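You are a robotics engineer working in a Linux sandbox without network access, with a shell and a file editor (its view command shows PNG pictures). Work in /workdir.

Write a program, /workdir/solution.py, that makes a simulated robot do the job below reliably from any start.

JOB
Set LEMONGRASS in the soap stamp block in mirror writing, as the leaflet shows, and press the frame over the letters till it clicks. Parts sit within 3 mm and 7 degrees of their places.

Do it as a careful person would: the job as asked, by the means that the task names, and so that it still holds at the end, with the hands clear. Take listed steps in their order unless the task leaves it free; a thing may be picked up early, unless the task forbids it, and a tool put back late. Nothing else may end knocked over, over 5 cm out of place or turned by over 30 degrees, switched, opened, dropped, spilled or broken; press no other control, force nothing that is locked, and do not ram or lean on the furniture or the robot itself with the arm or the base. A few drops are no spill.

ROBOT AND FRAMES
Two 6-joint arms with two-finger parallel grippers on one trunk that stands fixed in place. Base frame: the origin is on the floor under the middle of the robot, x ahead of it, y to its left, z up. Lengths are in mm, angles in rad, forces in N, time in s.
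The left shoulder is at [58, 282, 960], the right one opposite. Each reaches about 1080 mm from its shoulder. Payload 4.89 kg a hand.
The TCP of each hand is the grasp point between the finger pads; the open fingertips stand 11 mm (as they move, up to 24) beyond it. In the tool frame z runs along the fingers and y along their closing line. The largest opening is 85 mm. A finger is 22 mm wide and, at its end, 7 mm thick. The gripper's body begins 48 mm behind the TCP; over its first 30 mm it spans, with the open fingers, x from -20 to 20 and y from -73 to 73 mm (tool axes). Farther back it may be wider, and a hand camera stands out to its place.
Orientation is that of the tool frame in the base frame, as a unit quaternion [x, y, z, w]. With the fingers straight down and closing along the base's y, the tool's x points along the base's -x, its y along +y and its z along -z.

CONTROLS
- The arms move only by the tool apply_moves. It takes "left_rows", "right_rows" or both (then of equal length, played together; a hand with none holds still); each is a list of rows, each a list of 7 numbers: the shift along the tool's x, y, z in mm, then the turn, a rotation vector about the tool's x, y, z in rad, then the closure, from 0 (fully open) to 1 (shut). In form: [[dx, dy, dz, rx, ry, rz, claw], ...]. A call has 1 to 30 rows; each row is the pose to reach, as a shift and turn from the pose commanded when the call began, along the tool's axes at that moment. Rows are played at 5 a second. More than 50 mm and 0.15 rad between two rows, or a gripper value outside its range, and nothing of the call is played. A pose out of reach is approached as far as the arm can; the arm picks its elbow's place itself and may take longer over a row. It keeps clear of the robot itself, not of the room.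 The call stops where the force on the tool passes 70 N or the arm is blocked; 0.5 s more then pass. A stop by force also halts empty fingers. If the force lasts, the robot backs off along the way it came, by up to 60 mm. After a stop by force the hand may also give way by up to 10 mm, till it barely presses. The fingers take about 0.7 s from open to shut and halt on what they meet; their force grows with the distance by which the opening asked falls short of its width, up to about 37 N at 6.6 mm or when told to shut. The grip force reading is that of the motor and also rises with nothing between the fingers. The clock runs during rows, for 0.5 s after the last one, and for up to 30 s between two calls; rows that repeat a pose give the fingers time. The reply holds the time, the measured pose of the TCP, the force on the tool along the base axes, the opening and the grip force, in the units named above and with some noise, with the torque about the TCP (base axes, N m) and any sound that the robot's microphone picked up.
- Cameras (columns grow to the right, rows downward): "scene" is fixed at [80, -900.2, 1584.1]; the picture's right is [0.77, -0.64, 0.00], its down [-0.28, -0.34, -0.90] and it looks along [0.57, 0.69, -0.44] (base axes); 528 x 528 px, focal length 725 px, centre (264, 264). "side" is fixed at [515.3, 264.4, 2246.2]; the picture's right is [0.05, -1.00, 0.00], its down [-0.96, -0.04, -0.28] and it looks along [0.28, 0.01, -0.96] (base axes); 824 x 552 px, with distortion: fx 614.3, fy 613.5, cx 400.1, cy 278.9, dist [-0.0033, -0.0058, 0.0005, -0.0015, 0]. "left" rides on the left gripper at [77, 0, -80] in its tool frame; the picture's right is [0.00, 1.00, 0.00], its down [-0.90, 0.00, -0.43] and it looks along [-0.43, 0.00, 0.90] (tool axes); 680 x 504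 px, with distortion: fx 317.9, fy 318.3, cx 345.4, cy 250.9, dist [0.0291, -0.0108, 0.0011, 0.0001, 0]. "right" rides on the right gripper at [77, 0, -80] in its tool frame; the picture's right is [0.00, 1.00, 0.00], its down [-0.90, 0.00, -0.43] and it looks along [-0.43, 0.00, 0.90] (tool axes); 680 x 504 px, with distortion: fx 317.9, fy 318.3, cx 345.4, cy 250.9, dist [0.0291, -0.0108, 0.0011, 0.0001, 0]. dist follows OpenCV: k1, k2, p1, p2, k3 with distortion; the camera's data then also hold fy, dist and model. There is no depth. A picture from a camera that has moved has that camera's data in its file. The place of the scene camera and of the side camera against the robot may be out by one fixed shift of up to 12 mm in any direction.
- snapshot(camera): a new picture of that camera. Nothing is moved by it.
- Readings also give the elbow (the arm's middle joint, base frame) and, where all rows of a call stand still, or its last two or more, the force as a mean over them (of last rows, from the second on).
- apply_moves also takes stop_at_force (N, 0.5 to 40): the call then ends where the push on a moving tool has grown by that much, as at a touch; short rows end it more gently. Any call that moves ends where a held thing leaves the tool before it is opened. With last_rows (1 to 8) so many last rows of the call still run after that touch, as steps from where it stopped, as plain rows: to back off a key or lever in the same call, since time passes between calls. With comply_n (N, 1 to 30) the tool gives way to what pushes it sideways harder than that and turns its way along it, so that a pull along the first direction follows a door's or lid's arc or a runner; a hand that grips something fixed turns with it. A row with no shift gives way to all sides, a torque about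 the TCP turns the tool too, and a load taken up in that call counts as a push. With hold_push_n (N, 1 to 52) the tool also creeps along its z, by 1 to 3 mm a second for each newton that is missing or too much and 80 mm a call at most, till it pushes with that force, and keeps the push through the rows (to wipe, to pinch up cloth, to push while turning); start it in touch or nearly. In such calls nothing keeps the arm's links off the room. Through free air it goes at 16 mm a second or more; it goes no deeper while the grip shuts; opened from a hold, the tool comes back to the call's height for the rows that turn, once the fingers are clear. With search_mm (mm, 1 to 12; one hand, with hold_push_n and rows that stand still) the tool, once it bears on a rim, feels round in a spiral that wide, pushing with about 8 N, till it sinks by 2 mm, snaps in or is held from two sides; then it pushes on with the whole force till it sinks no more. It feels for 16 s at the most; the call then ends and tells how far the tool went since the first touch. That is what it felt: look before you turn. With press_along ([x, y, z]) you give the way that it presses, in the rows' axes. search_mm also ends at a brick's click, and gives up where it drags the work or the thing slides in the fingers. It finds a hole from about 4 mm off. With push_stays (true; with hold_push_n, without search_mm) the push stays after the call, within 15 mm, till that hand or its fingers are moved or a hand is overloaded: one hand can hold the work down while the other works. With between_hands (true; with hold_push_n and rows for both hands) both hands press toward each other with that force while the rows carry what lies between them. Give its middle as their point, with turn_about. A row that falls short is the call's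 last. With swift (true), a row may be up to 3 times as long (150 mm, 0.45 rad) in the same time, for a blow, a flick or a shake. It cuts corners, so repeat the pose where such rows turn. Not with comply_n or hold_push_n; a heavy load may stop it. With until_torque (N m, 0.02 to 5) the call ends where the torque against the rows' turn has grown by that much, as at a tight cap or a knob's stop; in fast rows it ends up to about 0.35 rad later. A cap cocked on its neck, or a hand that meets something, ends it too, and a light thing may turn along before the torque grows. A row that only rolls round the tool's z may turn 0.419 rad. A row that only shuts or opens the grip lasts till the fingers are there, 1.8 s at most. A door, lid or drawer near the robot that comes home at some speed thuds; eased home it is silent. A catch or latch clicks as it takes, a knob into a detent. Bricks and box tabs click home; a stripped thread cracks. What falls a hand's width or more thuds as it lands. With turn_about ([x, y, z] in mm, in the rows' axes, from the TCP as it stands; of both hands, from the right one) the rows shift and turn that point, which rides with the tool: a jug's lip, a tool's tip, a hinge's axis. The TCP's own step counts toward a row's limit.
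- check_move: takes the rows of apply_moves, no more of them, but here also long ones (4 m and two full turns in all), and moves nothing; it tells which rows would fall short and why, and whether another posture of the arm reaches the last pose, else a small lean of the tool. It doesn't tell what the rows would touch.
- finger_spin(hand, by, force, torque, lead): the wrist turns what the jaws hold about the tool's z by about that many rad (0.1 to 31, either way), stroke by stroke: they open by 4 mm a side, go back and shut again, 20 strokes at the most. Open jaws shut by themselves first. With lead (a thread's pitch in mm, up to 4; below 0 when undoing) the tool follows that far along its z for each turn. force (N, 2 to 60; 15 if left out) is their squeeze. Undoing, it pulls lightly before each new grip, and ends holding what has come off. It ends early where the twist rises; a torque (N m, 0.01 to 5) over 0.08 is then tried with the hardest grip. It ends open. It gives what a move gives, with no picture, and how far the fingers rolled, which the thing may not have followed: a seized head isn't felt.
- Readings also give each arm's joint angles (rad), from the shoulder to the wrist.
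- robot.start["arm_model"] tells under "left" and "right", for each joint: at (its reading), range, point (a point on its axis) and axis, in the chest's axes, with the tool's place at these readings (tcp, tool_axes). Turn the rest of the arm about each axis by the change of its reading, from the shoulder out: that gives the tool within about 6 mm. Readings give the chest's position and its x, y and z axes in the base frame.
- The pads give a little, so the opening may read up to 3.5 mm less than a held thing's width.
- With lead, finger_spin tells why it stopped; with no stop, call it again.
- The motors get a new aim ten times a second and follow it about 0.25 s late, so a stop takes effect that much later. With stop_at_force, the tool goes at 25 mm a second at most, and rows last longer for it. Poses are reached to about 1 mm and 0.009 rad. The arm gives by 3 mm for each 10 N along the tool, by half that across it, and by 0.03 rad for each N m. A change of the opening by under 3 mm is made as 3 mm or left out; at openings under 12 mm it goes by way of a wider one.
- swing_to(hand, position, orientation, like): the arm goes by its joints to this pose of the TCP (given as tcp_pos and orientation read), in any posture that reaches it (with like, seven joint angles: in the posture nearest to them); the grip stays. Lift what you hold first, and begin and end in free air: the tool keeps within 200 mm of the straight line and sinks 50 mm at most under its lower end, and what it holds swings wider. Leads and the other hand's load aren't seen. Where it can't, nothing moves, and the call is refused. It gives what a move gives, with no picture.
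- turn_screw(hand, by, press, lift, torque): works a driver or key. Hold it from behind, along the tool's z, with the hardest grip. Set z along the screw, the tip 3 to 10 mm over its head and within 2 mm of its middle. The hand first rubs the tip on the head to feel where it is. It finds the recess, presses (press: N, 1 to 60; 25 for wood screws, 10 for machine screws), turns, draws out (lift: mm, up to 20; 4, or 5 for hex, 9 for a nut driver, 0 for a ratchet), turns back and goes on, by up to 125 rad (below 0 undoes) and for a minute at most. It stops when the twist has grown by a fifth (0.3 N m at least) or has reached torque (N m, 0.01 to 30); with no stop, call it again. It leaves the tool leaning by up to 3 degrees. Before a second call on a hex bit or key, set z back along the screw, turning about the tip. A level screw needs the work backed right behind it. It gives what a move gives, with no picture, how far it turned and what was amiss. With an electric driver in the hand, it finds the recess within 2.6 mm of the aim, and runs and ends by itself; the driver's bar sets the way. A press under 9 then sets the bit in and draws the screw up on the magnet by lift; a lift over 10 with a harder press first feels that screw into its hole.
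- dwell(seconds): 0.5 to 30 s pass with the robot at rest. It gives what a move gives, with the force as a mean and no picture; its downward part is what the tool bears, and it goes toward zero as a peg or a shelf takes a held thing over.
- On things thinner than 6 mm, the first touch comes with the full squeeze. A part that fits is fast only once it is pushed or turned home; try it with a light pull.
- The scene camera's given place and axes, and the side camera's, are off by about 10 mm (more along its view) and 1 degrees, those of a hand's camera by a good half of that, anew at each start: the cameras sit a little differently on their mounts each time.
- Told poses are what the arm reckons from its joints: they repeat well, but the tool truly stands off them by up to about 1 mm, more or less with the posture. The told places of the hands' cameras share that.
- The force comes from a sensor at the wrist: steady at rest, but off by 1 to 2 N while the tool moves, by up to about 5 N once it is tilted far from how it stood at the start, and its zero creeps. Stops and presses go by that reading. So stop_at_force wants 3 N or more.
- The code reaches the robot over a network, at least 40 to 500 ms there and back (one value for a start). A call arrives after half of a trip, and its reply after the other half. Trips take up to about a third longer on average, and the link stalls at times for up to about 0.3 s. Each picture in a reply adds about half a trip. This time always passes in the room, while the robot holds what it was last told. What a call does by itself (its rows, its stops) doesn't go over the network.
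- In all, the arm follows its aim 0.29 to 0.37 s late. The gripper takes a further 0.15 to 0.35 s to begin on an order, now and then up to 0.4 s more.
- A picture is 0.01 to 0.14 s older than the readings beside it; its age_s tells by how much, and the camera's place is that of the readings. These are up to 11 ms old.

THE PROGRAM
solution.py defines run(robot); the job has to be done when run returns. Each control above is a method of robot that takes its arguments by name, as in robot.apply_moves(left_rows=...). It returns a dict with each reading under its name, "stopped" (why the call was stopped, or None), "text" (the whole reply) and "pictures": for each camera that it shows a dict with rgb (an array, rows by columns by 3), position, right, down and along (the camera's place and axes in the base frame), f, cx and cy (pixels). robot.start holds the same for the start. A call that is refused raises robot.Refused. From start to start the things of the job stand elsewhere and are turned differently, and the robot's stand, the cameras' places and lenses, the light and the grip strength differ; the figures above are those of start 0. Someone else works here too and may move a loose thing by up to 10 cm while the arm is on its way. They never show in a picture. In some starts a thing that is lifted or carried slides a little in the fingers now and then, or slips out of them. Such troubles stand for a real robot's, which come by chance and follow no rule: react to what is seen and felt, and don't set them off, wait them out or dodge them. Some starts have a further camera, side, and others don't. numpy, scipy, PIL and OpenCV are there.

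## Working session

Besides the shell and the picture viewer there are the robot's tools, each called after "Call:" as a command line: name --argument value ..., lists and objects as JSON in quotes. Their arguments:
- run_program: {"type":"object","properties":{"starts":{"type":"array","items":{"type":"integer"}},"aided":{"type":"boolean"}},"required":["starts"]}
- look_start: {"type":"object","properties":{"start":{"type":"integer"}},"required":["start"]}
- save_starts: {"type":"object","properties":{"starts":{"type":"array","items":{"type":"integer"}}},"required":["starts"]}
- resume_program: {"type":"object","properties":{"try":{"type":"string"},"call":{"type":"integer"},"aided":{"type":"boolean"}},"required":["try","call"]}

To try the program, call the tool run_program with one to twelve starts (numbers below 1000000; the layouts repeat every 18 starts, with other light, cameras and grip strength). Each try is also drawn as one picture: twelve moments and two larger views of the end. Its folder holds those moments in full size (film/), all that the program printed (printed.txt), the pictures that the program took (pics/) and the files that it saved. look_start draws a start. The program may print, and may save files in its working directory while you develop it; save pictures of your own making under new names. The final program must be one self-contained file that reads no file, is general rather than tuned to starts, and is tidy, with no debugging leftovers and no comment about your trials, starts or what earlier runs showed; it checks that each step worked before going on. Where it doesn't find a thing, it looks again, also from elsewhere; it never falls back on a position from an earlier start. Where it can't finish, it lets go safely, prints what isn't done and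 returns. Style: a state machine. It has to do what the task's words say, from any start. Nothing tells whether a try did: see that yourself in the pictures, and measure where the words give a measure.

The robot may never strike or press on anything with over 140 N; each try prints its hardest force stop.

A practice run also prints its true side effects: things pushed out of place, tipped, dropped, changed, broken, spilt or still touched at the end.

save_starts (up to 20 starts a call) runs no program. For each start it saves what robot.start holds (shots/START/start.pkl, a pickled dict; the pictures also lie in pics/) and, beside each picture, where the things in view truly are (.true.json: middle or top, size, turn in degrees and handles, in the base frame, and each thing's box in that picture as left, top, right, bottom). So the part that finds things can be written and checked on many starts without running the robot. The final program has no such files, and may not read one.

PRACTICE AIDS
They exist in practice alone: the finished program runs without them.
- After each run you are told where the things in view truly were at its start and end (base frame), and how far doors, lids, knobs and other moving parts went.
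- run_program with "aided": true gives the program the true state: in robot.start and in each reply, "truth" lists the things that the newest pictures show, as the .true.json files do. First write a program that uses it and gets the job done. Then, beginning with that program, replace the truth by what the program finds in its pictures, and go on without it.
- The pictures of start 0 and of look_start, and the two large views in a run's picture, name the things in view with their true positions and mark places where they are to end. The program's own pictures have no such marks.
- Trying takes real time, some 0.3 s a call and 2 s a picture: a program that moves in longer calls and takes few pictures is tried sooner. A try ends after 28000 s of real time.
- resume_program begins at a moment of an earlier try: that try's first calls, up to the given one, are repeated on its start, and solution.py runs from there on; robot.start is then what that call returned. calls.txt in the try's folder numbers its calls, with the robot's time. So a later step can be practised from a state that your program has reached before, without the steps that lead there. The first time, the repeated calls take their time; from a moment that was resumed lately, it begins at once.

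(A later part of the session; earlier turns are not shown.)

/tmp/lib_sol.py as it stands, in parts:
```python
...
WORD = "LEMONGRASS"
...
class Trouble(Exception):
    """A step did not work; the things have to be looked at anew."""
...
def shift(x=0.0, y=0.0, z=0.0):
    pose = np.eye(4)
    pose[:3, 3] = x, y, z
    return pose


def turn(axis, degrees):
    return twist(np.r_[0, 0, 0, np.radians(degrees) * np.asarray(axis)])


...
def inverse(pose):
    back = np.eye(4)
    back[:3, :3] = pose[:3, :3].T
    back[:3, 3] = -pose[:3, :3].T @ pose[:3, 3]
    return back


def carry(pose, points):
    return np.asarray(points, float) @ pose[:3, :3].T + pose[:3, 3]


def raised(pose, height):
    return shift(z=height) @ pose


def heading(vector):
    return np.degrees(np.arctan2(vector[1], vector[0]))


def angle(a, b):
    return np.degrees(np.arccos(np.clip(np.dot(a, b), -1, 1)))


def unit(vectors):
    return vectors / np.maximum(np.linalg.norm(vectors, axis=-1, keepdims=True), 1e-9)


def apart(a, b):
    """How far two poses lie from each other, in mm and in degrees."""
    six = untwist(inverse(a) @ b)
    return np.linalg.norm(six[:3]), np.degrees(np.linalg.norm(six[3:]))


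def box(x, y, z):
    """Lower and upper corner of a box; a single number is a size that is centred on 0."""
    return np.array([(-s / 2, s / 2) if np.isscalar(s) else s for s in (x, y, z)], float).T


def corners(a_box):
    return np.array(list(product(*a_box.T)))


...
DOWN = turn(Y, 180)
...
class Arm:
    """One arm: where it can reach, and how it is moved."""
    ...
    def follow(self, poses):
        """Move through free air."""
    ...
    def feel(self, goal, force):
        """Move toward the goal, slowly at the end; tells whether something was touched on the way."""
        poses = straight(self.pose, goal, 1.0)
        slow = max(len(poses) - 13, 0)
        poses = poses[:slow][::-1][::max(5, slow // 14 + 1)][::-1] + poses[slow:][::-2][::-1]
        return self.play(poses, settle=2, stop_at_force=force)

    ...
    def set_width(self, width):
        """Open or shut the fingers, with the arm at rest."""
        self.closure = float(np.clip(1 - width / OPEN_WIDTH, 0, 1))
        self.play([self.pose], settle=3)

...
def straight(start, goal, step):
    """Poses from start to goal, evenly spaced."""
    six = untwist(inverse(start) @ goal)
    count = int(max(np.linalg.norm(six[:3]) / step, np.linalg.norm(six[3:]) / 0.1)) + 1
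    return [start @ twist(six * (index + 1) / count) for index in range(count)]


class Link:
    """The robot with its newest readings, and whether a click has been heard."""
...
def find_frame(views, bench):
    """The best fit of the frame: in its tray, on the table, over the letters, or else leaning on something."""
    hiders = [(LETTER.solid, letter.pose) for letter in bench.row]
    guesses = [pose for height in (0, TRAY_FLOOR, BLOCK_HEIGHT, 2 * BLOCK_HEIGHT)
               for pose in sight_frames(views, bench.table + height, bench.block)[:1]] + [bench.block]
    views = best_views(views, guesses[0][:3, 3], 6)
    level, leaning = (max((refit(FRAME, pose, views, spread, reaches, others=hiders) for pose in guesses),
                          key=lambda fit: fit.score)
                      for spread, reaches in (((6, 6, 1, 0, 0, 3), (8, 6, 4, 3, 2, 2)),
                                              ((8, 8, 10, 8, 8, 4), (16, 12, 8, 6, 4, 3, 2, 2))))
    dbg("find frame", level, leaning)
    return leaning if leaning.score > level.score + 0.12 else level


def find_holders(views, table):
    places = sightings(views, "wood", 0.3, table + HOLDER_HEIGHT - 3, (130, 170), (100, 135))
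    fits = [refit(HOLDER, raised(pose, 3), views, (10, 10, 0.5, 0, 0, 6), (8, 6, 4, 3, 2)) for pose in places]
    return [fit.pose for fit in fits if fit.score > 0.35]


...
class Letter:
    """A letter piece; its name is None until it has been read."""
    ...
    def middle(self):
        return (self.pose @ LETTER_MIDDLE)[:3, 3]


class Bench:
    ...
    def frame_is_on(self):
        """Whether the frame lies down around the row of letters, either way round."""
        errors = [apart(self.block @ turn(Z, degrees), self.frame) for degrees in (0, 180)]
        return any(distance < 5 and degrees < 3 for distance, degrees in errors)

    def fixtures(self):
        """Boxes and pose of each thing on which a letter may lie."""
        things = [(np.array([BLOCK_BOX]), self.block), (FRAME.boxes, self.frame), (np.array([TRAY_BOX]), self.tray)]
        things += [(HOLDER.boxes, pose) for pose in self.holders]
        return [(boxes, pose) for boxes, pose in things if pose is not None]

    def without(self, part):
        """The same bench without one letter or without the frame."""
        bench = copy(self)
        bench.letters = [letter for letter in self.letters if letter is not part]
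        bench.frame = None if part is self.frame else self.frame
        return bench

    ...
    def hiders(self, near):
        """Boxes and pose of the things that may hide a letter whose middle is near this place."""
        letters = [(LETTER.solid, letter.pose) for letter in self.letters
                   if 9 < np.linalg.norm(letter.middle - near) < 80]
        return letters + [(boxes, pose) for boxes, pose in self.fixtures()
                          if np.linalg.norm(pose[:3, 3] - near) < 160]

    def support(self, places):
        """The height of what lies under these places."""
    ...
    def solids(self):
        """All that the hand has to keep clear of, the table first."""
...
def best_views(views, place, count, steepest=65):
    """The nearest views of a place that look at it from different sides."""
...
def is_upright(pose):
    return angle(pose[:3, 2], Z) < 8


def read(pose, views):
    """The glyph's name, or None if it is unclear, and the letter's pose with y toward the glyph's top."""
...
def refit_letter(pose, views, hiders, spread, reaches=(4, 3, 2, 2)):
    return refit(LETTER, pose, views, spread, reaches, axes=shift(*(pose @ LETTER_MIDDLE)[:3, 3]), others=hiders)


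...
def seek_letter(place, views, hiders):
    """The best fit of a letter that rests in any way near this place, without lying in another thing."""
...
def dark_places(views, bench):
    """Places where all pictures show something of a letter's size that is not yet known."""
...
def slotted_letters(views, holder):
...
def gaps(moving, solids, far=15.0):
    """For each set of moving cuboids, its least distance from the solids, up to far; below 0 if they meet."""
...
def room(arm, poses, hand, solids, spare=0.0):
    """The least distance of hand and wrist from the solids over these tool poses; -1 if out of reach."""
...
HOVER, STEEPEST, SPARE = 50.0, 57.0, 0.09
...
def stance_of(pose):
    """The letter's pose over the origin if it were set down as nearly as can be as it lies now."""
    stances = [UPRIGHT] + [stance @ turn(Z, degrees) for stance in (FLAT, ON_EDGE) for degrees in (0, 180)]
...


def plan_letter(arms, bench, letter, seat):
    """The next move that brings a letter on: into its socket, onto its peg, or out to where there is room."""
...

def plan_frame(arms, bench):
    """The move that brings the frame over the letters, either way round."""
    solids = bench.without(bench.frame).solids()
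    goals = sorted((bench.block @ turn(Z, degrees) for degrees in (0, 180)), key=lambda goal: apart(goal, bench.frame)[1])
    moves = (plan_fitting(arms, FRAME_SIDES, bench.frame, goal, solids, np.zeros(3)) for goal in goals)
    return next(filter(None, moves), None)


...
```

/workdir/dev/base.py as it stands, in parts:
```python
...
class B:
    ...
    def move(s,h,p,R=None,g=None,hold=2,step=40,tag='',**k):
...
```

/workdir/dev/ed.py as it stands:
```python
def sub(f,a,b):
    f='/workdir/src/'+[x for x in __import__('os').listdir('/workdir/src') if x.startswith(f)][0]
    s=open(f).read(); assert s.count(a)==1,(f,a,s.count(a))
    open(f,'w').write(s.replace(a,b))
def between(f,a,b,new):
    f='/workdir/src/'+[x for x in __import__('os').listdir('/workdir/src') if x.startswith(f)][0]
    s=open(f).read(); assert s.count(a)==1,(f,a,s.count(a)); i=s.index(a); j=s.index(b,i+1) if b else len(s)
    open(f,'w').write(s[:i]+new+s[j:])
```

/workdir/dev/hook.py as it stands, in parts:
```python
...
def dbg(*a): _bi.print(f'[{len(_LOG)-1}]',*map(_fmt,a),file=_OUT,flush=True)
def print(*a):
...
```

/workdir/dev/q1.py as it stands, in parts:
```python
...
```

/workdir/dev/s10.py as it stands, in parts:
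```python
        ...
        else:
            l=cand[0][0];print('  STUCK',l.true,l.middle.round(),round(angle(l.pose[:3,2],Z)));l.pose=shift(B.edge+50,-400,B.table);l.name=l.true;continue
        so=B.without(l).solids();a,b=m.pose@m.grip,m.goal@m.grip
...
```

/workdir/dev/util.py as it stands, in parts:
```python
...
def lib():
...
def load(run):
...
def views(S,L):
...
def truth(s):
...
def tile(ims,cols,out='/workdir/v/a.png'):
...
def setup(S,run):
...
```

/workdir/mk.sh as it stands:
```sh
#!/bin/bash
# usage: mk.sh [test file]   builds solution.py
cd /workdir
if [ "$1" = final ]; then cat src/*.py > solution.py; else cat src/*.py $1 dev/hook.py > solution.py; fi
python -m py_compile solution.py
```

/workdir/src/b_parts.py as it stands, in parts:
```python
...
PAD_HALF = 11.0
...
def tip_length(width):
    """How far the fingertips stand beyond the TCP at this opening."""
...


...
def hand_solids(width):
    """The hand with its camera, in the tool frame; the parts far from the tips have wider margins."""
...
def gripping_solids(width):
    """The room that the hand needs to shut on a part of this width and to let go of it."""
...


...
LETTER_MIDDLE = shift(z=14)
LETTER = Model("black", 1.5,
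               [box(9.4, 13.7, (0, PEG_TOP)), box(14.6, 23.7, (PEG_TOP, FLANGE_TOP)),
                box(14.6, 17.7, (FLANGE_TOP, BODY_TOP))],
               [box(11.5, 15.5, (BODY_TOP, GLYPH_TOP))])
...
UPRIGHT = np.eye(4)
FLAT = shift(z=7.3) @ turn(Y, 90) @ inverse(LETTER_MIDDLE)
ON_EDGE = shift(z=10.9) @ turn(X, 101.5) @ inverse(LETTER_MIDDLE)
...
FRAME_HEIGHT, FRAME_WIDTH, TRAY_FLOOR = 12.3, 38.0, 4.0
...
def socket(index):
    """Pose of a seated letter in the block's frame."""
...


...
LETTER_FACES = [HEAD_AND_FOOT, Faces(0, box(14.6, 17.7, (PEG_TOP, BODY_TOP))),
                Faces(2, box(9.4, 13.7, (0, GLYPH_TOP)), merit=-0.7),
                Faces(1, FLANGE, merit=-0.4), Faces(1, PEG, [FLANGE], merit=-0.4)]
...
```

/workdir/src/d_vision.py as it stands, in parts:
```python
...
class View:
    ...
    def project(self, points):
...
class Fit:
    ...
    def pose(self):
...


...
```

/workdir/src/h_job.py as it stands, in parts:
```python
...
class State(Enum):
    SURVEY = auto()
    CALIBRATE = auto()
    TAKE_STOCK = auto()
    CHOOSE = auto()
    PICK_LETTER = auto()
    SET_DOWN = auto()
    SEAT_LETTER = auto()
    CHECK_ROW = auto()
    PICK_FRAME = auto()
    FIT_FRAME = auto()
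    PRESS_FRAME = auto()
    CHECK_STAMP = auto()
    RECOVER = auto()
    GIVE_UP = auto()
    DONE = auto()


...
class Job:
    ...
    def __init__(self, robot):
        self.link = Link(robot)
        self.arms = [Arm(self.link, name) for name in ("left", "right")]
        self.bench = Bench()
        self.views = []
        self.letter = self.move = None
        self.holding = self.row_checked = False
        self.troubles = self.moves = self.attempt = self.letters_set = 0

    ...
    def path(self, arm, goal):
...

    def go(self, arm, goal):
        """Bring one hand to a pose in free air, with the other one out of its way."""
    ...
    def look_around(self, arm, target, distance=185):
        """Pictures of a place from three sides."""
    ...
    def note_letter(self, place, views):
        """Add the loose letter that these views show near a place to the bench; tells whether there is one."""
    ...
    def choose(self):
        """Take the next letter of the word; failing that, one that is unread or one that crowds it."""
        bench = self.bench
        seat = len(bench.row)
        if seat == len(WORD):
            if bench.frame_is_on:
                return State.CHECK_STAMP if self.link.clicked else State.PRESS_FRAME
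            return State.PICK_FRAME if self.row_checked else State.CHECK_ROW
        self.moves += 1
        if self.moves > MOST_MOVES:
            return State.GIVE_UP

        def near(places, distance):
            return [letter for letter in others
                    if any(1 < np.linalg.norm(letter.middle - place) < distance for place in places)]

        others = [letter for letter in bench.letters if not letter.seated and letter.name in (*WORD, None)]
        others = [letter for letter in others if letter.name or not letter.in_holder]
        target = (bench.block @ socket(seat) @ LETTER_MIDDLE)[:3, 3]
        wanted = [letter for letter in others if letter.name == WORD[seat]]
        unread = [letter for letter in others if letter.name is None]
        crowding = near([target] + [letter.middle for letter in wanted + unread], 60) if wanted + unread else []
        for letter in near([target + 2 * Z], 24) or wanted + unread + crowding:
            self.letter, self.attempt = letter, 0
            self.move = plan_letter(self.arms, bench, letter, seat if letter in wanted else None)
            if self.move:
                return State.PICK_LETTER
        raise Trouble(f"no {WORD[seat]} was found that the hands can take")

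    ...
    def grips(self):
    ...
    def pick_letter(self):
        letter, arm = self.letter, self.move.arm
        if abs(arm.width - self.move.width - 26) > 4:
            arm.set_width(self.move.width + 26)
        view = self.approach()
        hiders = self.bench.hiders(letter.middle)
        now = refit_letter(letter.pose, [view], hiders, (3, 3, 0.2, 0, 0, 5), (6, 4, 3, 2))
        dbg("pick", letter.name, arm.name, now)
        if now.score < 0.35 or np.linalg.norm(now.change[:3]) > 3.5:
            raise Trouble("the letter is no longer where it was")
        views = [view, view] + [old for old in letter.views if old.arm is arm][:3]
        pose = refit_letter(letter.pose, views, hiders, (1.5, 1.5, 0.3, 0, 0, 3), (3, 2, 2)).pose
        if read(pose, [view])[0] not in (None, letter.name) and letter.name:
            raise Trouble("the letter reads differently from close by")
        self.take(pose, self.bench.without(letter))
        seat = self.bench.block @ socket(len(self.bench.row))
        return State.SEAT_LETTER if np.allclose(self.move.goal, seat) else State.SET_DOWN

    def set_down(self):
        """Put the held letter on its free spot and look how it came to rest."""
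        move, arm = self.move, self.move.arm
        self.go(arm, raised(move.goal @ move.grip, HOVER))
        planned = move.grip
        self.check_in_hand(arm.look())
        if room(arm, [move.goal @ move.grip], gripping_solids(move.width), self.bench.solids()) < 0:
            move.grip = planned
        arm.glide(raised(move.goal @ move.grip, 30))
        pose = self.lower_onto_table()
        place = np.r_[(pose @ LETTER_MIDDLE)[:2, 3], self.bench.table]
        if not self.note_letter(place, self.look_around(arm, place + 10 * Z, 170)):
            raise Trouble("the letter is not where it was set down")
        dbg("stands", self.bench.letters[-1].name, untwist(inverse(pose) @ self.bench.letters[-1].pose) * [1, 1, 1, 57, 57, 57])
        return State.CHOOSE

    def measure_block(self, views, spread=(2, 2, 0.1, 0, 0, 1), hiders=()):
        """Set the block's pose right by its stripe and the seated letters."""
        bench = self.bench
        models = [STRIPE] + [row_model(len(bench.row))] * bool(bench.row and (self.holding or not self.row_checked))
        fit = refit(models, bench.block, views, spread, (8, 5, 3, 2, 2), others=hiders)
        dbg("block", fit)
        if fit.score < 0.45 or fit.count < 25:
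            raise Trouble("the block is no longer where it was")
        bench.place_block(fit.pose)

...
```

```bash
cd /workdir; grep -a -E "letters:|stands|pick|CHOOSE" runs/014_start6/debug.txt | head -12| cut -c1-150; echo; awk -F'[][]' '$2>555' runs/014_start12/debug.txt | cut -c1-170; echo; grep -a -B3 -A5 "did not close" runs/014_start12/debug.txt runs/014_start0/debug.txt -h | cut -c1-150; grep -ac AGAIN runs/014*/debug.txt; grep -ah "press" runs/014*/debug.txt
cat > dev/q6.py <<'E'
# show views of a place: run first last x y z
from util import *
S=lib();from lib_sol import *
r=sys.argv[1];L=load(r);link,arms,V=views(S,L);cal=pickle.load(open(f'/workdir/runs/{r}/cal.pkl','rb'))
for a in arms.values(): a.camera_error=cal[a.name];a.calibrated=True
p=np.array(list(map(float,sys.argv[4:7])));W=[v for i,v in V.items() if int(sys.argv[2])<=i<=int(sys.argv[3])]
ims=[];rr=int(os.environ.get('R',100));z=400/2/rr
for v in best_views(W,p,3):
    c=v.project(p[None])[0];ims.append(cv2.warpAffine((v.rgb.clip(0,1.3)**.7*215).clip(0,255).astype(np.uint8),np.array([[z,0,z*(rr-c[0])],[0,z,z*(rr-c[1])]]),(400,400),flags=cv2.INTER_CUBIC))
tile(ims,3)
E
cd dev; python q6.py 014_start6 0 70 764 -107 907
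```

```text
[66] letters: T S E M O A G S P N ? ?
[71] pick None left <0.80 n53 -0.9 0.8 0.0 -0.0 -0.0 0.6>
[90] stands R [0.3 -1.3 1.1 -0.0 0.0 178.9]
[95] pick G right <0.95 n66 -0.2 -0.2 0.1 -0.0 -0.0 0.5>
[113] stands G [0.1 0.2 -0.8 0.0 0.0 0.2]
[113] CHOOSE: no L was found that the hands can take
[179] letters: A S P N T S E M O ? G R
[179] CHOOSE: no L was found that the hands can take
[242] letters: A S P N T S E M O ? G R
[242] CHOOSE: no L was found that the hands can take
[308] letters: A S P N T S E M O ? G R
[308] CHOOSE: no L was found that the hands can take

[557] on frame True [0.4 0.1 -1.6]
[558] press 25 [0.2 -0.1 -1.1] [0.3 1.9 23.5] False
[559] press 38 [0.4 -0.4 0.2] [-2.9 -0.2 38.5] True
[567] block <0.87 n1428 -0.3 -0.6 -0.1 -0.0 -0.0 -0.0>
[567] find frame <0.65 n718 0.3 0.3 -0.9 0.0 0.0 0.2> <0.78 n621 -0.8 0.0 -1.1 -1.1 6.6 -0.1>
[567] stamp 10 <0.78 n621 -0.8 0.0 -1.1 -1.1 6.6 -0.1> [-0.3 -0.5 -0.7]
[567] CHECK_STAMP: the stamp does not look finished
[611] block <0.78 n6624 0.1 0.1 -0.0 0.0 -0.0 -0.3>
[611] find frame <0.53 n1189 0.1 0.6 -1.3 0.0 0.0 -0.6> <0.59 n1138 -16.6 0.5 19.6 -1.8 6.1 -0.6>
[611] letters: L* E* M* O* N* G* R* A* S* S* T P
[617] block <0.82 n1452 -0.1 0.2 -0.1 -0.0 -0.0 0.1>
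[617] find frame <0.61 n466 0.3 0.9 -1.5 0.0 0.0 -0.1> <0.73 n399 -1.1 0.9 -0.3 -2.5 8.1 -0.6>
[617] stamp 10 <0.73 n399 -1.1 0.9 -0.3 -2.5 8.1 -0.6> [-0.3 -0.8 -0.1]
[617] CHECK_STAMP: the stamp does not look finished
[660] block <0.74 n5844 0.1 0.1 -0.0 0.0 -0.0 -0.2>
[660] find frame <0.50 n1259 -0.1 0.1 -0.6 0.0 0.0 0.2> <0.57 n1171 -17.2 -0.6 20.6 -0.8 7.2 0.1>
[660] letters: L* E* M* O* N* G* R* A* S* S* T P
[664] block <0.90 n944 -0.2 0.0 -0.1 0.0 -0.0 0.1>
[664] find frame <0.67 n484 0.2 0.2 -1.1 0.0 0.0 0.3> <0.77 n427 -0.6 -0.5 -1.0 -0.8 5.9 -0.0>
[664] stamp 10 <0.67 n484 0.2 0.2 -1.1 0.0 0.0 0.3> [-0.1 0.2 -1.1]
[667] Done: LEMONGRASS is set and the frame has clicked home.

[146] stands None [-0.1 -0.9 0.1 0.0 -0.2 0.0]
[150] pick None right <0.92 n93 -0.1 0.6 -0.0 0.0 -0.0 0.4>
[154] take 0.0 17.7 [-0.2 0.3 0.0] [1.8 -0.3 1.5]
[155] PICK_LETTER: the fingers did not close on the part
[201] block <0.78 n6649 0.1 -0.4 -0.0 0.0 -0.0 -0.2>
[201] find frame <0.65 n1498 -1.6 -1.1 3.7 0.0 0.0 -0.1> <0.53 n1517 -3.2 -1.3 4.0 -0.1 6.3 -0.2>
[222] letters: L* T M O A P N ? ? ? ? ?
[227] pick None left <0.94 n94 -0.4 0.3 -0.0 0.0 0.0 0.1>
[231] take 18.0 17.7 [0.1 -0.1 -0.4] [-0.4 -2.6 0.3]
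--
[143] stands None [0.1 -1.0 0.2 0.0 0.1 -0.0]
[149] pick None left <0.62 n85 0.2 0.1 -0.0 -0.0 -0.0 0.9>
[153] take 0.0 27.6 [-0.1 -0.4 -0.1] [1.0 0.2 0.7]
[154] PICK_LETTER: the fingers did not close on the part
[199] block <0.82 n6053 -0.4 0.6 -0.0 -0.0 -0.0 0.3>
[199] find frame <0.69 n1603 0.5 0.2 -0.3 -0.0 -0.0 -0.1> <0.69 n1602 -2.0 -0.8 3.7 -0.1 0.2 -0.1>
[221] letters: R T S E O A S P ? ? N ?
[226] pick None left <0.83 n46 0.7 0.2 0.1 0.0 0.0 0.0>
[230] take 15.1 14.6 [0.2 -0.0 -0.5] [-0.3 -0.1 1.6]
runs/014_start0/debug.txt:0
runs/014_start11/debug.txt:0
runs/014_start12/debug.txt:0
runs/014_start15/debug.txt:0
runs/014_start3/debug.txt:0
runs/014_start6/debug.txt:0
[540] press 25 [0.3 -0.0 0.3] [-1.6 1.6 25.0] True
[464] press 25 [-0.5 -0.4 -0.8] [-1.8 -1.9 24.8] True
[558] press 25 [0.2 -0.1 -1.1] [0.3 1.9 23.5] False
[559] press 38 [0.4 -0.4 0.2] [-2.9 -0.2 38.5] True
[380] press 25 [-0.2 -0.1 -0.1] [-1.0 -0.3 24.5] False
[381] press 38 [0.1 -0.2 0.9] [-3.3 -1.0 39.0] True
[350] press 25 [-0.3 0.2 -1.4] [-3.6 -2.9 25.0] True
[506] Not done: 0 of 10 letters are set, and the frame is not pressed home.
```

View /workdir/v/a.png

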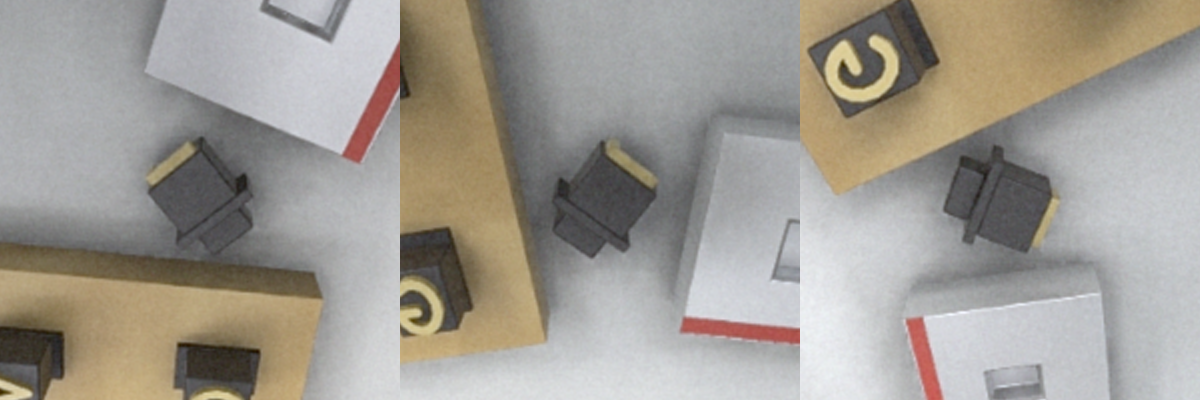

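```bash
cd /workdir/dev && cat > s9.py <<'E'
# inventory offline -> bench pickles
from util import *
S=lib();from lib_sol import *
for r in sys.argv[1:]:
    link,arms,V,B=setup(S,r);s=int(r.split('start')[1]);e=[]
    n=0
    for v in V:
        if v.width<80: break
        n+=1
    V=V[:n]
    T=[t for t in truth(s) if t['name'].startswith('letter')]
    B.holders=find_holders(V,B.table)
    for h in B.holders: B.letters+=slotted_letters(V,h)
    for pl in dark_places(V,B):
        W=best_views(V,pl+10*Z,4);H=B.hiders(pl+10*Z);p=seek_letter(pl,W,H)
        if p is None: e.append(pl.round());continue
        n,p=read(p,W);l=Letter(p,n);B.letters.append(l);t=min(T,key=lambda t:np.linalg.norm(l.middle-t['centre']))
        e.append(f"{t['name'][-1]}{n or ''} {t['tilt']}/{angle(p[:3,2],Z):.0f} e{np.linalg.norm(l.middle-t['centre']):.1f} {refit_letter(p,W,H,(1,1,1,0,0,1),(2,)).score:.2f}")
    for l in B.letters:
        l.views=[];t=min(T,key=lambda t:np.linalg.norm(l.middle-t['centre']));l.true=t['name'][-1].upper() if np.linalg.norm(l.middle-t['centre'])<9 else l.name
    print(r,len(B.letters),e)
    pickle.dump((B,link.start['arm_model'],link.start['chest position']),open(f'/workdir/dev/bench{s}.pkl','wb'))
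E
python s9.py 014_start6 014_start12 014_start11 014_start0; cat > q7.py <<'E'
from util import *
S=lib();from lib_sol import *
B,am,ch=pickle.load(open(f'/workdir/dev/bench6.pkl','rb'))
link=Link(types.SimpleNamespace(start={'arm_model':am,'chest position':ch}));arms=[Arm(link,n) for n in('left','right')]
l=[l for l in B.letters if l.true=='L'][0];B.letters=[k for k in B.letters if k.true!='G'];so=B.without(l).solids()
for lg in (0.8,0,-1,-2,-3):
    S.LEAST_GAP=lg
    o=[(round(m,1),w,round(angle((l.pose@g)[:3,2],-Z)),(g@shift(z=tip_length(w)))[:3,3].round(),round(room(arms[1],[l.pose@g],gripping_solids(w),so),1)) for F in LETTER_FACES for m,g,w in grips(F,l.pose,shift(1000,0,B.table)@stance_of(l.pose),so,so[:1],range(-56,57,7))]
    print(lg,len(o),sorted(o,key=lambda x:-x[-1])[:4])
E
python q7.py
```

```text
014_start6 12 ['l 90/90 e0.8 0.58', 'r 102/102 e1.3 0.75']
014_start12 12 ['r 90/90 e1.5 0.93', 's 102/102 e1.5 0.90', 's 90/90 e1.1 0.78', 'e 102/102 e1.0 0.67', 'g 90/90 e0.7 0.85']
014_start11 12 ['a 90/90 e1.4 0.93', 'o 90/90 e1.9 0.91', 'n 90/90 e1.3 0.79', 'eE 0/0 e1.6 0.59', 'mM 0/0 e2.0 0.67', 's 102/102 e2.0 0.81']
014_start0 11 ['l 90/90 e0.9 0.92', 'n 90/90 e1.3 0.89', 'm 102/102 e1.4 0.65']
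0.8 0 []
0 2 [(np.float64(-2.2), np.float64(17.7), 42, array([-10.,   0.,  25.]), np.float64(0.1)), (np.float64(-3.7), np.float64(17.7), 49, array([-10.,   0.,  25.]), -1.0)]
-1 14 [(np.float64(-2.2), np.float64(17.7), 42, array([-10.,   0.,  25.]), np.float64(0.1)), (np.float64(-2.0), np.float64(17.7), 35, array([-8.,  0., 24.]), np.float64(-0.1)), (np.float64(-2.0), np.float64(17.7), 35, array([-8.,  0., 24.]), np.float64(-0.1)), (np.float64(-2.7), np.float64(17.7), 21, array([-7.,  0., 22.]), np.float64(-0.2))]
-2 34 [(np.float64(-2.2), np.float64(17.7), 42, array([-10.,   0.,  25.]), np.float64(0.1)), (np.float64(-2.0), np.float64(17.7), 35, array([-8.,  0., 24.]), np.float64(-0.1)), (np.float64(-2.0), np.float64(17.7), 35, array([-8.,  0., 24.]), np.float64(-0.1)), (np.float64(-3.4), np.float64(17.7), 21, array([-7.,  0.,  9.]), np.float64(-0.3))]
-3 54 [(np.float64(-2.2), np.float64(17.7), 42, array([-10.,   0.,  25.]), np.float64(0.1)), (np.float64(-2.0), np.float64(17.7), 35, array([-8.,  0., 24.]), np.float64(-0.1)), (np.float64(-2.0), np.float64(17.7), 35, array([-8.,  0., 24.]), np.float64(-0.1)), (np.float64(-3.4), np.float64(17.7), 21, array([-7.,  0.,  9.]), np.float64(-0.3))]
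```

```bash
cd /workdir && for a in "013_start14 162 169" "014_start12 148 155" "014_start0 147 154"; do python dev/q1.py $a | cut -c1-140; echo; done; python dev/q1.py 013_start14 274 274| cut -c1-140; python dev/q1.py 013_start14 228 228| cut -c1-140; for r in 014_start12 014_start0; do python - $r <<'E'
import pickle,sys
L=pickle.load(open(f'/workdir/runs/{sys.argv[1]}/log.pkl','rb'))
for i,(n,k,r) in enumerate(L):
    if n=='apply_moves':
        h='left' if 'left_rows' in k else 'right';rows=k[h+'_rows']
        if rows[-1][6]==1 and len(rows)==4 and abs(rows[-1][2])<1e-6 and i<400: print(i,h[0],[round(x) for x in r[h+'_tcp_pos']],r[h+'_width'],end='; ')
print()
E
done
```

```text
162 r 21 [-118.78  396.2   150.33    0.49] {} t 387.6 [519.2, -84.0, 1039.3] [-0.1, -0.2, 0.0] [0.06, -0.05, 0.02] 44.0 []
163 r 8 [ -71.55 -126.46   51.99    0.49] {} t 390.2 [562.3, 54.9, 988.1] [-0.1, -0.3, 0.2] [0.07, -0.04, 0.03] 44.0 []
164 snap
165 r 4 [0.   0.   0.   0.65] {} t 393.0 [562.3, 55.0, 988.0] [0.0, -0.2, 0.3] [0.06, -0.03, 0.02] 30.1 []
166 r 2 [ 0.11  0.43 18.69  0.65] {} t 394.4 [563.3, 54.6, 969.4] [0.1, 0.3, 0.3] [-0.02, -0.01, 0.02] 30.1 []
167 r 13 [-0.59 -0.07 32.1   0.65] {'stop_at_force': 6} t 397.9 [562.2, 54.6, 936.9] [-0.2, -0.1, 0.0] [0.05, -0.07, 0.03] 30.1 []
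168 r 4 [0. 0. 0. 1.] {} t 400.3 [562.1, 54.6, 936.9] [-0.6, -0.6, 0.4] [0.12, -0.11, 0.03] 0.0 []
169 r 4 [0.   0.   0.   0.65] {} t 402.5 [562.1, 54.6, 937.0] [-0.4, -0.3, 0.0] [0.07, -0.09, 0.02] 30.1 []

148 r 21 [-181.39  -60.24   29.57    0.49] {} t 301.6 [817.9, 6.3, 987.6] [0.5, -0.3, 1.1] [-0.08, 0.09, 0.01] 44.1 []
149 r 7 [ 9.02 48.4  30.93  0.49] {} t 303.8 [851.0, 53.6, 984.1] [0.3, -0.3, 1.4] [-0.15, 0.06, -0.01] 44.1 []
150 snap
151 r 4 [0.   0.   0.   0.65] {} t 306.0 [851.0, 53.6, 983.8] [0.5, -0.2, 1.5] [-0.17, 0.09, 0.01] 30.0 []
152 r 2 [-12.16  -0.5   14.46   0.65] {} t 307.2 [850.7, 55.0, 964.9] [1.5, -0.2, 2.2] [-0.22, 0.21, 0.13] 30.0 []
153 r 13 [-22.36  -0.    22.83   0.65] {'stop_at_force': 6} t 310.6 [850.8, 54.7, 932.8] [1.7, -0.4, 1.5] [-0.13, 0.24, 0.13] 30.0 []
154 r 4 [0. 0. 0. 1.] {} t 312.8 [850.8, 54.7, 932.8] [1.8, -0.3, 1.5] [-0.14, 0.25, 0.14] 0.0 []
155 r 4 [0.   0.   0.   0.65] {} t 315.0 [850.8, 54.7, 932.8] [1.4, -0.5, 1.4] [-0.12, 0.21, 0.11] 30.0 []

147 l 21 [-255.26 -246.02  146.75    0.37] {} t 324.6 [657.3, 235.0, 1044.3] [0.8, 0.1, 0.1] [-0.01, 0.1, -0.02] 53.2 []
148 l 9 [  62.02 -110.09   87.08    0.37] {} t 327.3 [760.0, 136.6, 986.0] [1.5, 0.4, 0.4] [-0.03, 0.22, -0.04] 53.2 []
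149 snap
150 l 4 [0.   0.   0.   0.62] {} t 329.9 [760.0, 136.8, 986.0] [1.4, 0.5, 0.2] [-0.06, 0.2, -0.04] 32.5 []
151 l 2 [-4.58  2.95 17.18  0.62] {} t 331.1 [760.0, 136.8, 968.0] [1.2, 0.2, 0.2] [-0.01, 0.18, -0.03] 32.5 []
152 l 13 [-7.95  6.   30.43  0.62] {'stop_at_force': 6} t 334.6 [760.8, 137.4, 936.1] [0.7, 0.4, 0.7] [-0.03, 0.11, -0.01] 32.5 []
153 l 4 [0. 0. 0. 1.] {} t 336.7 [760.8, 137.4, 936.1] [1.0, 0.2, 0.7] [-0.01, 0.14, -0.01] 0.0 []
154 l 4 [0.   0.   0.   0.62] {} t 338.9 [760.8, 137.4, 936.1] [0.9, 0.5, 0.7] [-0.05, 0.13, -0.01] 32.0 []

274 l 4 [0. 0. 0. 1.] {} t 647.6 [576.5, 46.6, 928.1] [-2.2, -1.6, 0.4] [0.11, -0.21, -0.2] 18.0 []
228 l 4 [0. 0. 0. 1.] {} t 539.7 [656.1, 59.6, 927.7] [-0.6, -0.6, 1.1] [0.1, -0.09, 0.01] 18.0 []
91 r [802, -245, 947] 18.0; 110 l [880, 282, 927] 18.0; 132 r [867, -397, 932] 14.7; 154 r [851, 55, 933] 0.0; 231 l [724, 134, 930] 18.0; 256 r [812, 54, 931] 18.0; 276 r [716, -220, 927] 18.0; 298 l [760, 190, 931] 27.9; 320 r [725, -191, 928] 14.7; 343 l [695, 221, 933] 15.3; 366 r [704, 234, 940] 18.0; 386 l [802, 134, 948] 18.0; 
85 r [869, -298, 929] 28.1; 107 r [783, -327, 928] 18.0; 129 r [654, -91, 937] 14.8; 153 l [761, 137, 936] 0.0; 230 l [675, 190, 929] 15.1; 252 l [823, 120, 928] 14.8; 274 r [652, -125, 928] 18.0; 296 r [655, -126, 937] 18.0; 316 l [808, 217, 948] 18.0; 337 r [638, 238, 928] 15.1; 359 l [656, 238, 938] 18.0; 376 l [810, 184, 949] 18.0; 396 r [654, -195, 937] 18.0; 
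```

```bash
cd /workdir && python - <<'E'
import sys;sys.path.insert(0,'dev')
from ed import *
sub('g','''def plan_frame(''','''def push_ways(letter, bench, solids):
    """Cost and shift of each straight way on which a hemmed-in letter can slide into the open."""
    own, lengths = raised(letter.pose, 2) @ LETTER.cuboids, np.arange(0, 100, 5)
    for degrees in range(0, 360, 15):
        ways = lengths[:, None] * turn(Z, degrees)[:3, 0]
        gap = gaps(np.array([shift(*way) for way in ways])[:, None] @ own, solids[1:], 20)
        end = np.argmax(gap >= 20)
        if end and gap[:end].min() > min(gap[0], 0) - 2 and (letter.middle + ways[end])[0] > bench.edge + 35:
            yield lengths[end] + 0.3 * ways[end, 0] - 6 * gap[:end].min(), ways[end]


def plan_push(arms, bench, letter):
    """An arm, and the tool poses between which its shut fingers push a letter into the open; or None."""
    solids, hand = bench.without(letter).solids(), hand_solids(0)
    floor = min(carry(letter.pose, corners(a_box))[:, 2].min() for a_box in LETTER.solid)
    for (_, way), lean, spin in product(sorted(push_ways(letter, bench, solids), key=lambda pair: pair[0]),
                                        (0, 15, 30), (90, -90, 0, 180)):
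        tool = turn(Y, -lean) @ turn(Z, heading(way) + spin) @ DOWN @ shift(z=-tip_length(0))
        tool = shift(*letter.middle[:2], floor + 4 + PAD_HALF * np.sin(np.radians(lean))) @ tool
        backs = np.array([shift(*-back * unit(way)) @ tool for back in range(14, 60, 2)])
        start = backs[np.argmax(gaps(backs[:, None] @ hand, letter.pose @ LETTER.cuboids) > 3)]
        poses = [raised(start, HOVER), start, *straight(start, shift(*way + 3 * unit(way)) @ start, 8)]
        for arm in sorted(arms, key=lambda arm: np.linalg.norm(arm.base - letter.middle)):
            if room(arm, poses, hand, solids, SPARE) > 2:
                return arm, start, poses[-1]
    return None


def plan_frame(''')
sub('h','''    SET_DOWN = auto()
''','''    SET_DOWN = auto()
    PUSH_OUT = auto()
''')
sub('h','self.letter = self.move = None','self.letter = self.move = self.push = None')
between('h','''        for letter in near([target + 2''','''        raise Trouble(f"no {WORD''','''        in_the_way = near([target + 2 * Z], 24)
        for group in [in_the_way] if in_the_way else [wanted + unread, crowding]:
            for self.letter in group:
                self.move = plan_letter(self.arms, bench, self.letter, seat if self.letter in wanted else None)
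                if self.move:
                    return State.PICK_LETTER
            for self.letter in (letter for letter in group if not letter.in_holder):
                self.push = plan_push(self.arms, bench, self.letter)
                if self.push:
                    return State.PUSH_OUT
''')
sub('h','''        letter, arm = self.letter, self.move.arm
''','''        letter, arm, self.attempt = self.letter, self.move.arm, 0
''')
between('h','''        place = np.r_[(pose @ LETTER_MIDDLE)[:2, 3], self.bench.table]''','    def measure_block','''        return self.find_again(arm, (pose @ LETTER_MIDDLE)[:3, 3])

    def push_out(self):
        """Slide a hemmed-in letter into the open with the shut fingers."""
        arm, start, end = self.push
        self.go(arm, raised(start, HOVER))
        arm.set_width(0)
        if arm.feel(start, 5):
            raise Trouble("the fingers met something on the way down")
        arm.feel(end, 7)
        way = (arm.pose - start)[:3, 3]
        dbg("push", way, (end - start)[:3, 3])
        arm.follow([shift(*-3 * unit(way)) @ raised(arm.pose, height) for height in range(0, 51, 10)])
        self.bench = self.bench.without(self.letter)
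        return self.find_again(arm, self.letter.middle + way - 3 * unit(way))

    def find_again(self, arm, middle):
        """Look how a letter that was just let go has come to rest."""
        views = self.look_around(arm, middle, 170)
        places = [place for place in dark_places(views, self.bench) if np.linalg.norm(place - middle) < 40]
        place = min(places, key=lambda place: np.linalg.norm(place - middle), default=None)
        if place is None or not self.note_letter(place, views):
            raise Trouble("the letter is not where it was left")
        dbg("stands", self.bench.letters[-1].name, self.bench.letters[-1].middle - middle, angle(self.bench.letters[-1].pose[:3, 2], Z))
        return State.CHOOSE

''')
sub('e','level.score + 0.12','level.score + 0.2')
between('e','''        errors = [apart(''','    def fixtures','''        points = corners(box(186, FRAME_WIDTH, (0, FRAME_HEIGHT)))
        return any(np.linalg.norm(carry(self.block @ turn(Z, degrees), points) - carry(self.frame, points), axis=1).max() < 5
                   for degrees in (0, 180))

''')
s=open('dev/s10.py').read()
s=s.replace("""            l=cand[0][0];print('  STUCK'""","""            l=cand[0][0];t1=time.time();P=plan_push(arms,B,l)
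            if P: w=(P[2]-P[1])[:3,3];print('  PUSH',l.true,P[0].name,w,P[1][:3,3],round(angle(P[1][:3,2],-Z)),time.time()-t1);l.pose=shift(*w-3*unit(w))@l.pose;continue
            print('  STUCK'""")
open('dev/s10.py','w').write(s)
E
cd dev; python s10.py 6; cat > q8.py <<'E'
# can every loose letter be pushed?
from util import *
import time
S=lib();from lib_sol import *
for s in (6,11,12,3,15,0):
    B,am,ch=pickle.load(open(f'/workdir/dev/bench{s}.pkl','rb'))
    link=Link(types.SimpleNamespace(start={'arm_model':am,'chest position':ch}));arms=[Arm(link,n) for n in('left','right')]
    for l in B.letters:
        g=gaps(raised(l.pose,2)@LETTER.cuboids,B.without(l).solids()[1:],20)
        if not l.in_holder and g<20:
            t=time.time();P=plan_push(arms,B,l);print(s,l.true,round(g,1),P and ((P[2]-P[1])[:3,3].round(),round(angle(P[1][:3,2],-Z))),round(time.time()-t,1))
E
python q8.py
```

```text
== start 6
  R stage l t102>0 w14.6 lean 52/50 gap 3.3/3.0 from [698. 323.] to [656. 162.] tip [ 0.  0. 11.] cam1 route 33
  STUCK L [ 764. -106.  906.] 90
  L seat r t0>0 w17.7 lean 12/12 gap 12.6/5.1 from [ 656. -400.] to [791.  89.] tip [ 1.  0. 15.] cam-1 route 17
  frame ('left', array([-0.,  0.,  6.]), 0) time 11
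6 L 7 None 0.0
11 N 2 None 0.0
11 E 2 None 0.0
11 M 3 None 0.2
11 S 1 None 0.0
12 S 4 None 0.0
12 E 1 (array([ 0., 83.,  0.]), 30) 0.4
3 E 9 (array([-9., 16.,  0.]), 15) 0.0
3 M 5 None 0.0
15 E 2 None 0.3
15 L 2 None 0.0
15 S 1 None 0.1
0 M 6 None 0.0
```

```bash
cd /workdir && python - <<'E'
import sys;sys.path.insert(0,'dev')
from ed import *
between('g','def push_ways','def plan_push','''def push_ways(letter, bench, solids):
    """The straight ways on which a hemmed-in letter can slide to where it has more room; the best first."""
    own, lengths, options = raised(letter.pose, 2) @ LETTER.cuboids, np.arange(0, 100, 5), []
    for degrees in range(0, 360, 10):
        ways = lengths[:, None] * turn(Z, degrees)[:3, 0]
        gap = gaps(np.array([shift(*way) for way in ways])[:, None] @ own, solids[1:], 20)
        tightest = np.minimum.accumulate(gap)
        merit = gap + tightest.clip(max=3) - 0.05 * lengths
        merit[(tightest < min(gap[0], 0) - 2) | (letter.middle[0] + ways[:, 0] < bench.edge + 35)] = -np.inf
        if gap[merit.argmax()] > gap[0] + 3:
            options.append((merit.max(), ways[merit.argmax()]))
    return [way for _, way in sorted(options, key=lambda option: -option[0])]


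''')
sub('g','''    for (_, way), lean, spin in product(sorted(push_ways(letter, bench, solids), key=lambda pair: pair[0]),
                                        (0, 15, 30), (90, -90, 0, 180)):''','''    for way, lean, spin in product(push_ways(letter, bench, solids), (0, 15, 30), (90, -90, 0, 180)):''')
sub('g','if room(arm, poses, hand, solids, SPARE) > 2:','if room(arm, poses, hand, solids, SPARE) > 1.5:')
E
cd dev; python s10.py 6; python q8.py
```

```text
== start 6
  R stage l t102>0 w14.6 lean 52/50 gap 3.3/3.0 from [698. 323.] to [656. 162.] tip [ 0.  0. 11.] cam1 route 33
  PUSH L right [63.  0.  0.] [ 730.08 -106.4   926.87] 0 0.06720924377441406
  L stage r t90>0 w17.7 lean 48/42 gap 1.2/13.5 from [ 824. -106.] to [ 656. -144.] tip [-4.  0. 21.] cam1 route 33
  frame ('left', array([-0.,  0.,  6.]), 0) time 11
6 L 7 (array([63.,  0.,  0.]), 0) 0.1
11 N 2 (array([ -3., -18.,   0.]), 30) 0.5
11 E 2 None 0.4
11 M 3 (array([-29.,  24.,   0.]), 30) 0.3
11 S 1 None 0.1
12 S 4 (array([28., -5.,  0.]), 0) 0.0
12 E 1 (array([ 0., 83.,  0.]), 30) 0.5
3 E 9 (array([-9., 16.,  0.]), 15) 0.2
3 M 5 (array([-36., -13.,   0.]), 15) 0.0
15 E 2 None 0.6
15 L 2 (array([33.,  0., -0.]), 15) 0.0
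15 S 1 None 0.6
0 M 6 None 0.3
```

```bash
cd /workdir/dev && grep -a -m1 letters: ../runs/014_start0/debug.txt; cat > q9.py <<'E'
# random placements of a loose letter: can it be handled?
from util import *
import time,multiprocessing as mp
S=lib();from lib_sol import *
def one(seed):
    rng=np.random.default_rng(seed);s=[6,11,12,3,15,14][seed%6]
    B,am,ch=pickle.load(open(f'/workdir/dev/bench{s}.pkl','rb'))
    link=Link(types.SimpleNamespace(start={'arm_model':am,'chest position':ch}));arms=[Arm(link,n) for n in('left','right')]
    B.letters=[l for l in B.letters if l.in_holder];k=rng.integers(0,10)
    B.letters+=[Letter(B.block@socket(i),WORD[i],seated=True) for i in range(k)];so=B.solids()
    while True:
        p=np.array([rng.uniform(B.edge+20,B.block[0,3]+90),rng.uniform(-380,380),0]);p[2]=B.support(p[None])[0]
        if abs(p[2]-B.table-3.5-4)<1: p[2]=B.table+4
        st=rng.integers(0,3);pose=shift(*p)@turn(Z,rng.uniform(0,360))@[UPRIGHT,FLAT,ON_EDGE][st]
        g=gaps(raised(pose,4)@LETTER.cuboids,so[1:])
        if 0<g<12 or (p[2]>B.table+1 and g>0): break
    l=Letter(pose,WORD[k] if st==0 else None);B.letters.append(l);hist=[]
    for it in range(6):
        m=plan_letter(arms,B,l,k if l.name else None)
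        if m:
            l.pose=m.goal;hist.append('m')
            if np.allclose(m.goal,B.block@socket(k)): return 1,''.join(hist)
            if is_upright(l.pose): l.name=WORD[k]
        else:
            P=plan_push(arms,B,l)
            if not P: break
            w=(P[2]-P[1])[:3,3];l.pose=shift(*w-3*unit(w))@l.pose;hist.append('p')
    return 0,(seed,s,int(k),int(st),p.round(),round(g,1),''.join(hist),carry(inverse(B.block),p).round(),carry(inverse(B.leaflet),p)[1].round())
if __name__=='__main__':
    import collections
    R=mp.Pool(os.cpu_count()).map(one,range(int(sys.argv[1])))
    print(collections.Counter(r[1] for r in R if r[0]))
    for r in R:
        if not r[0]: print(*r[1])
E
nproc; OMP_NUM_THREADS=1 timeout 550 python q9.py 240
```

```text
[78] letters: R T S E O A S P ? ? ? ?
2
Counter({'mm': 85, 'mmm': 77, 'm': 71, 'pmm': 3, 'pmmm': 1})
113 14 2 2 [784. 197. 900.] 4.4  [-253.   76.  -20.] 25.0
160 15 0 1 [ 781. -109.  899.] 0.5  [119. -19. -20.] -86.0
227 14 4 1 [ 655. -248.  917.] 1.3  [197. -37.  -2.] -117.0
```

```bash
cd /workdir && ./mk.sh
```

```text
(no output)
```

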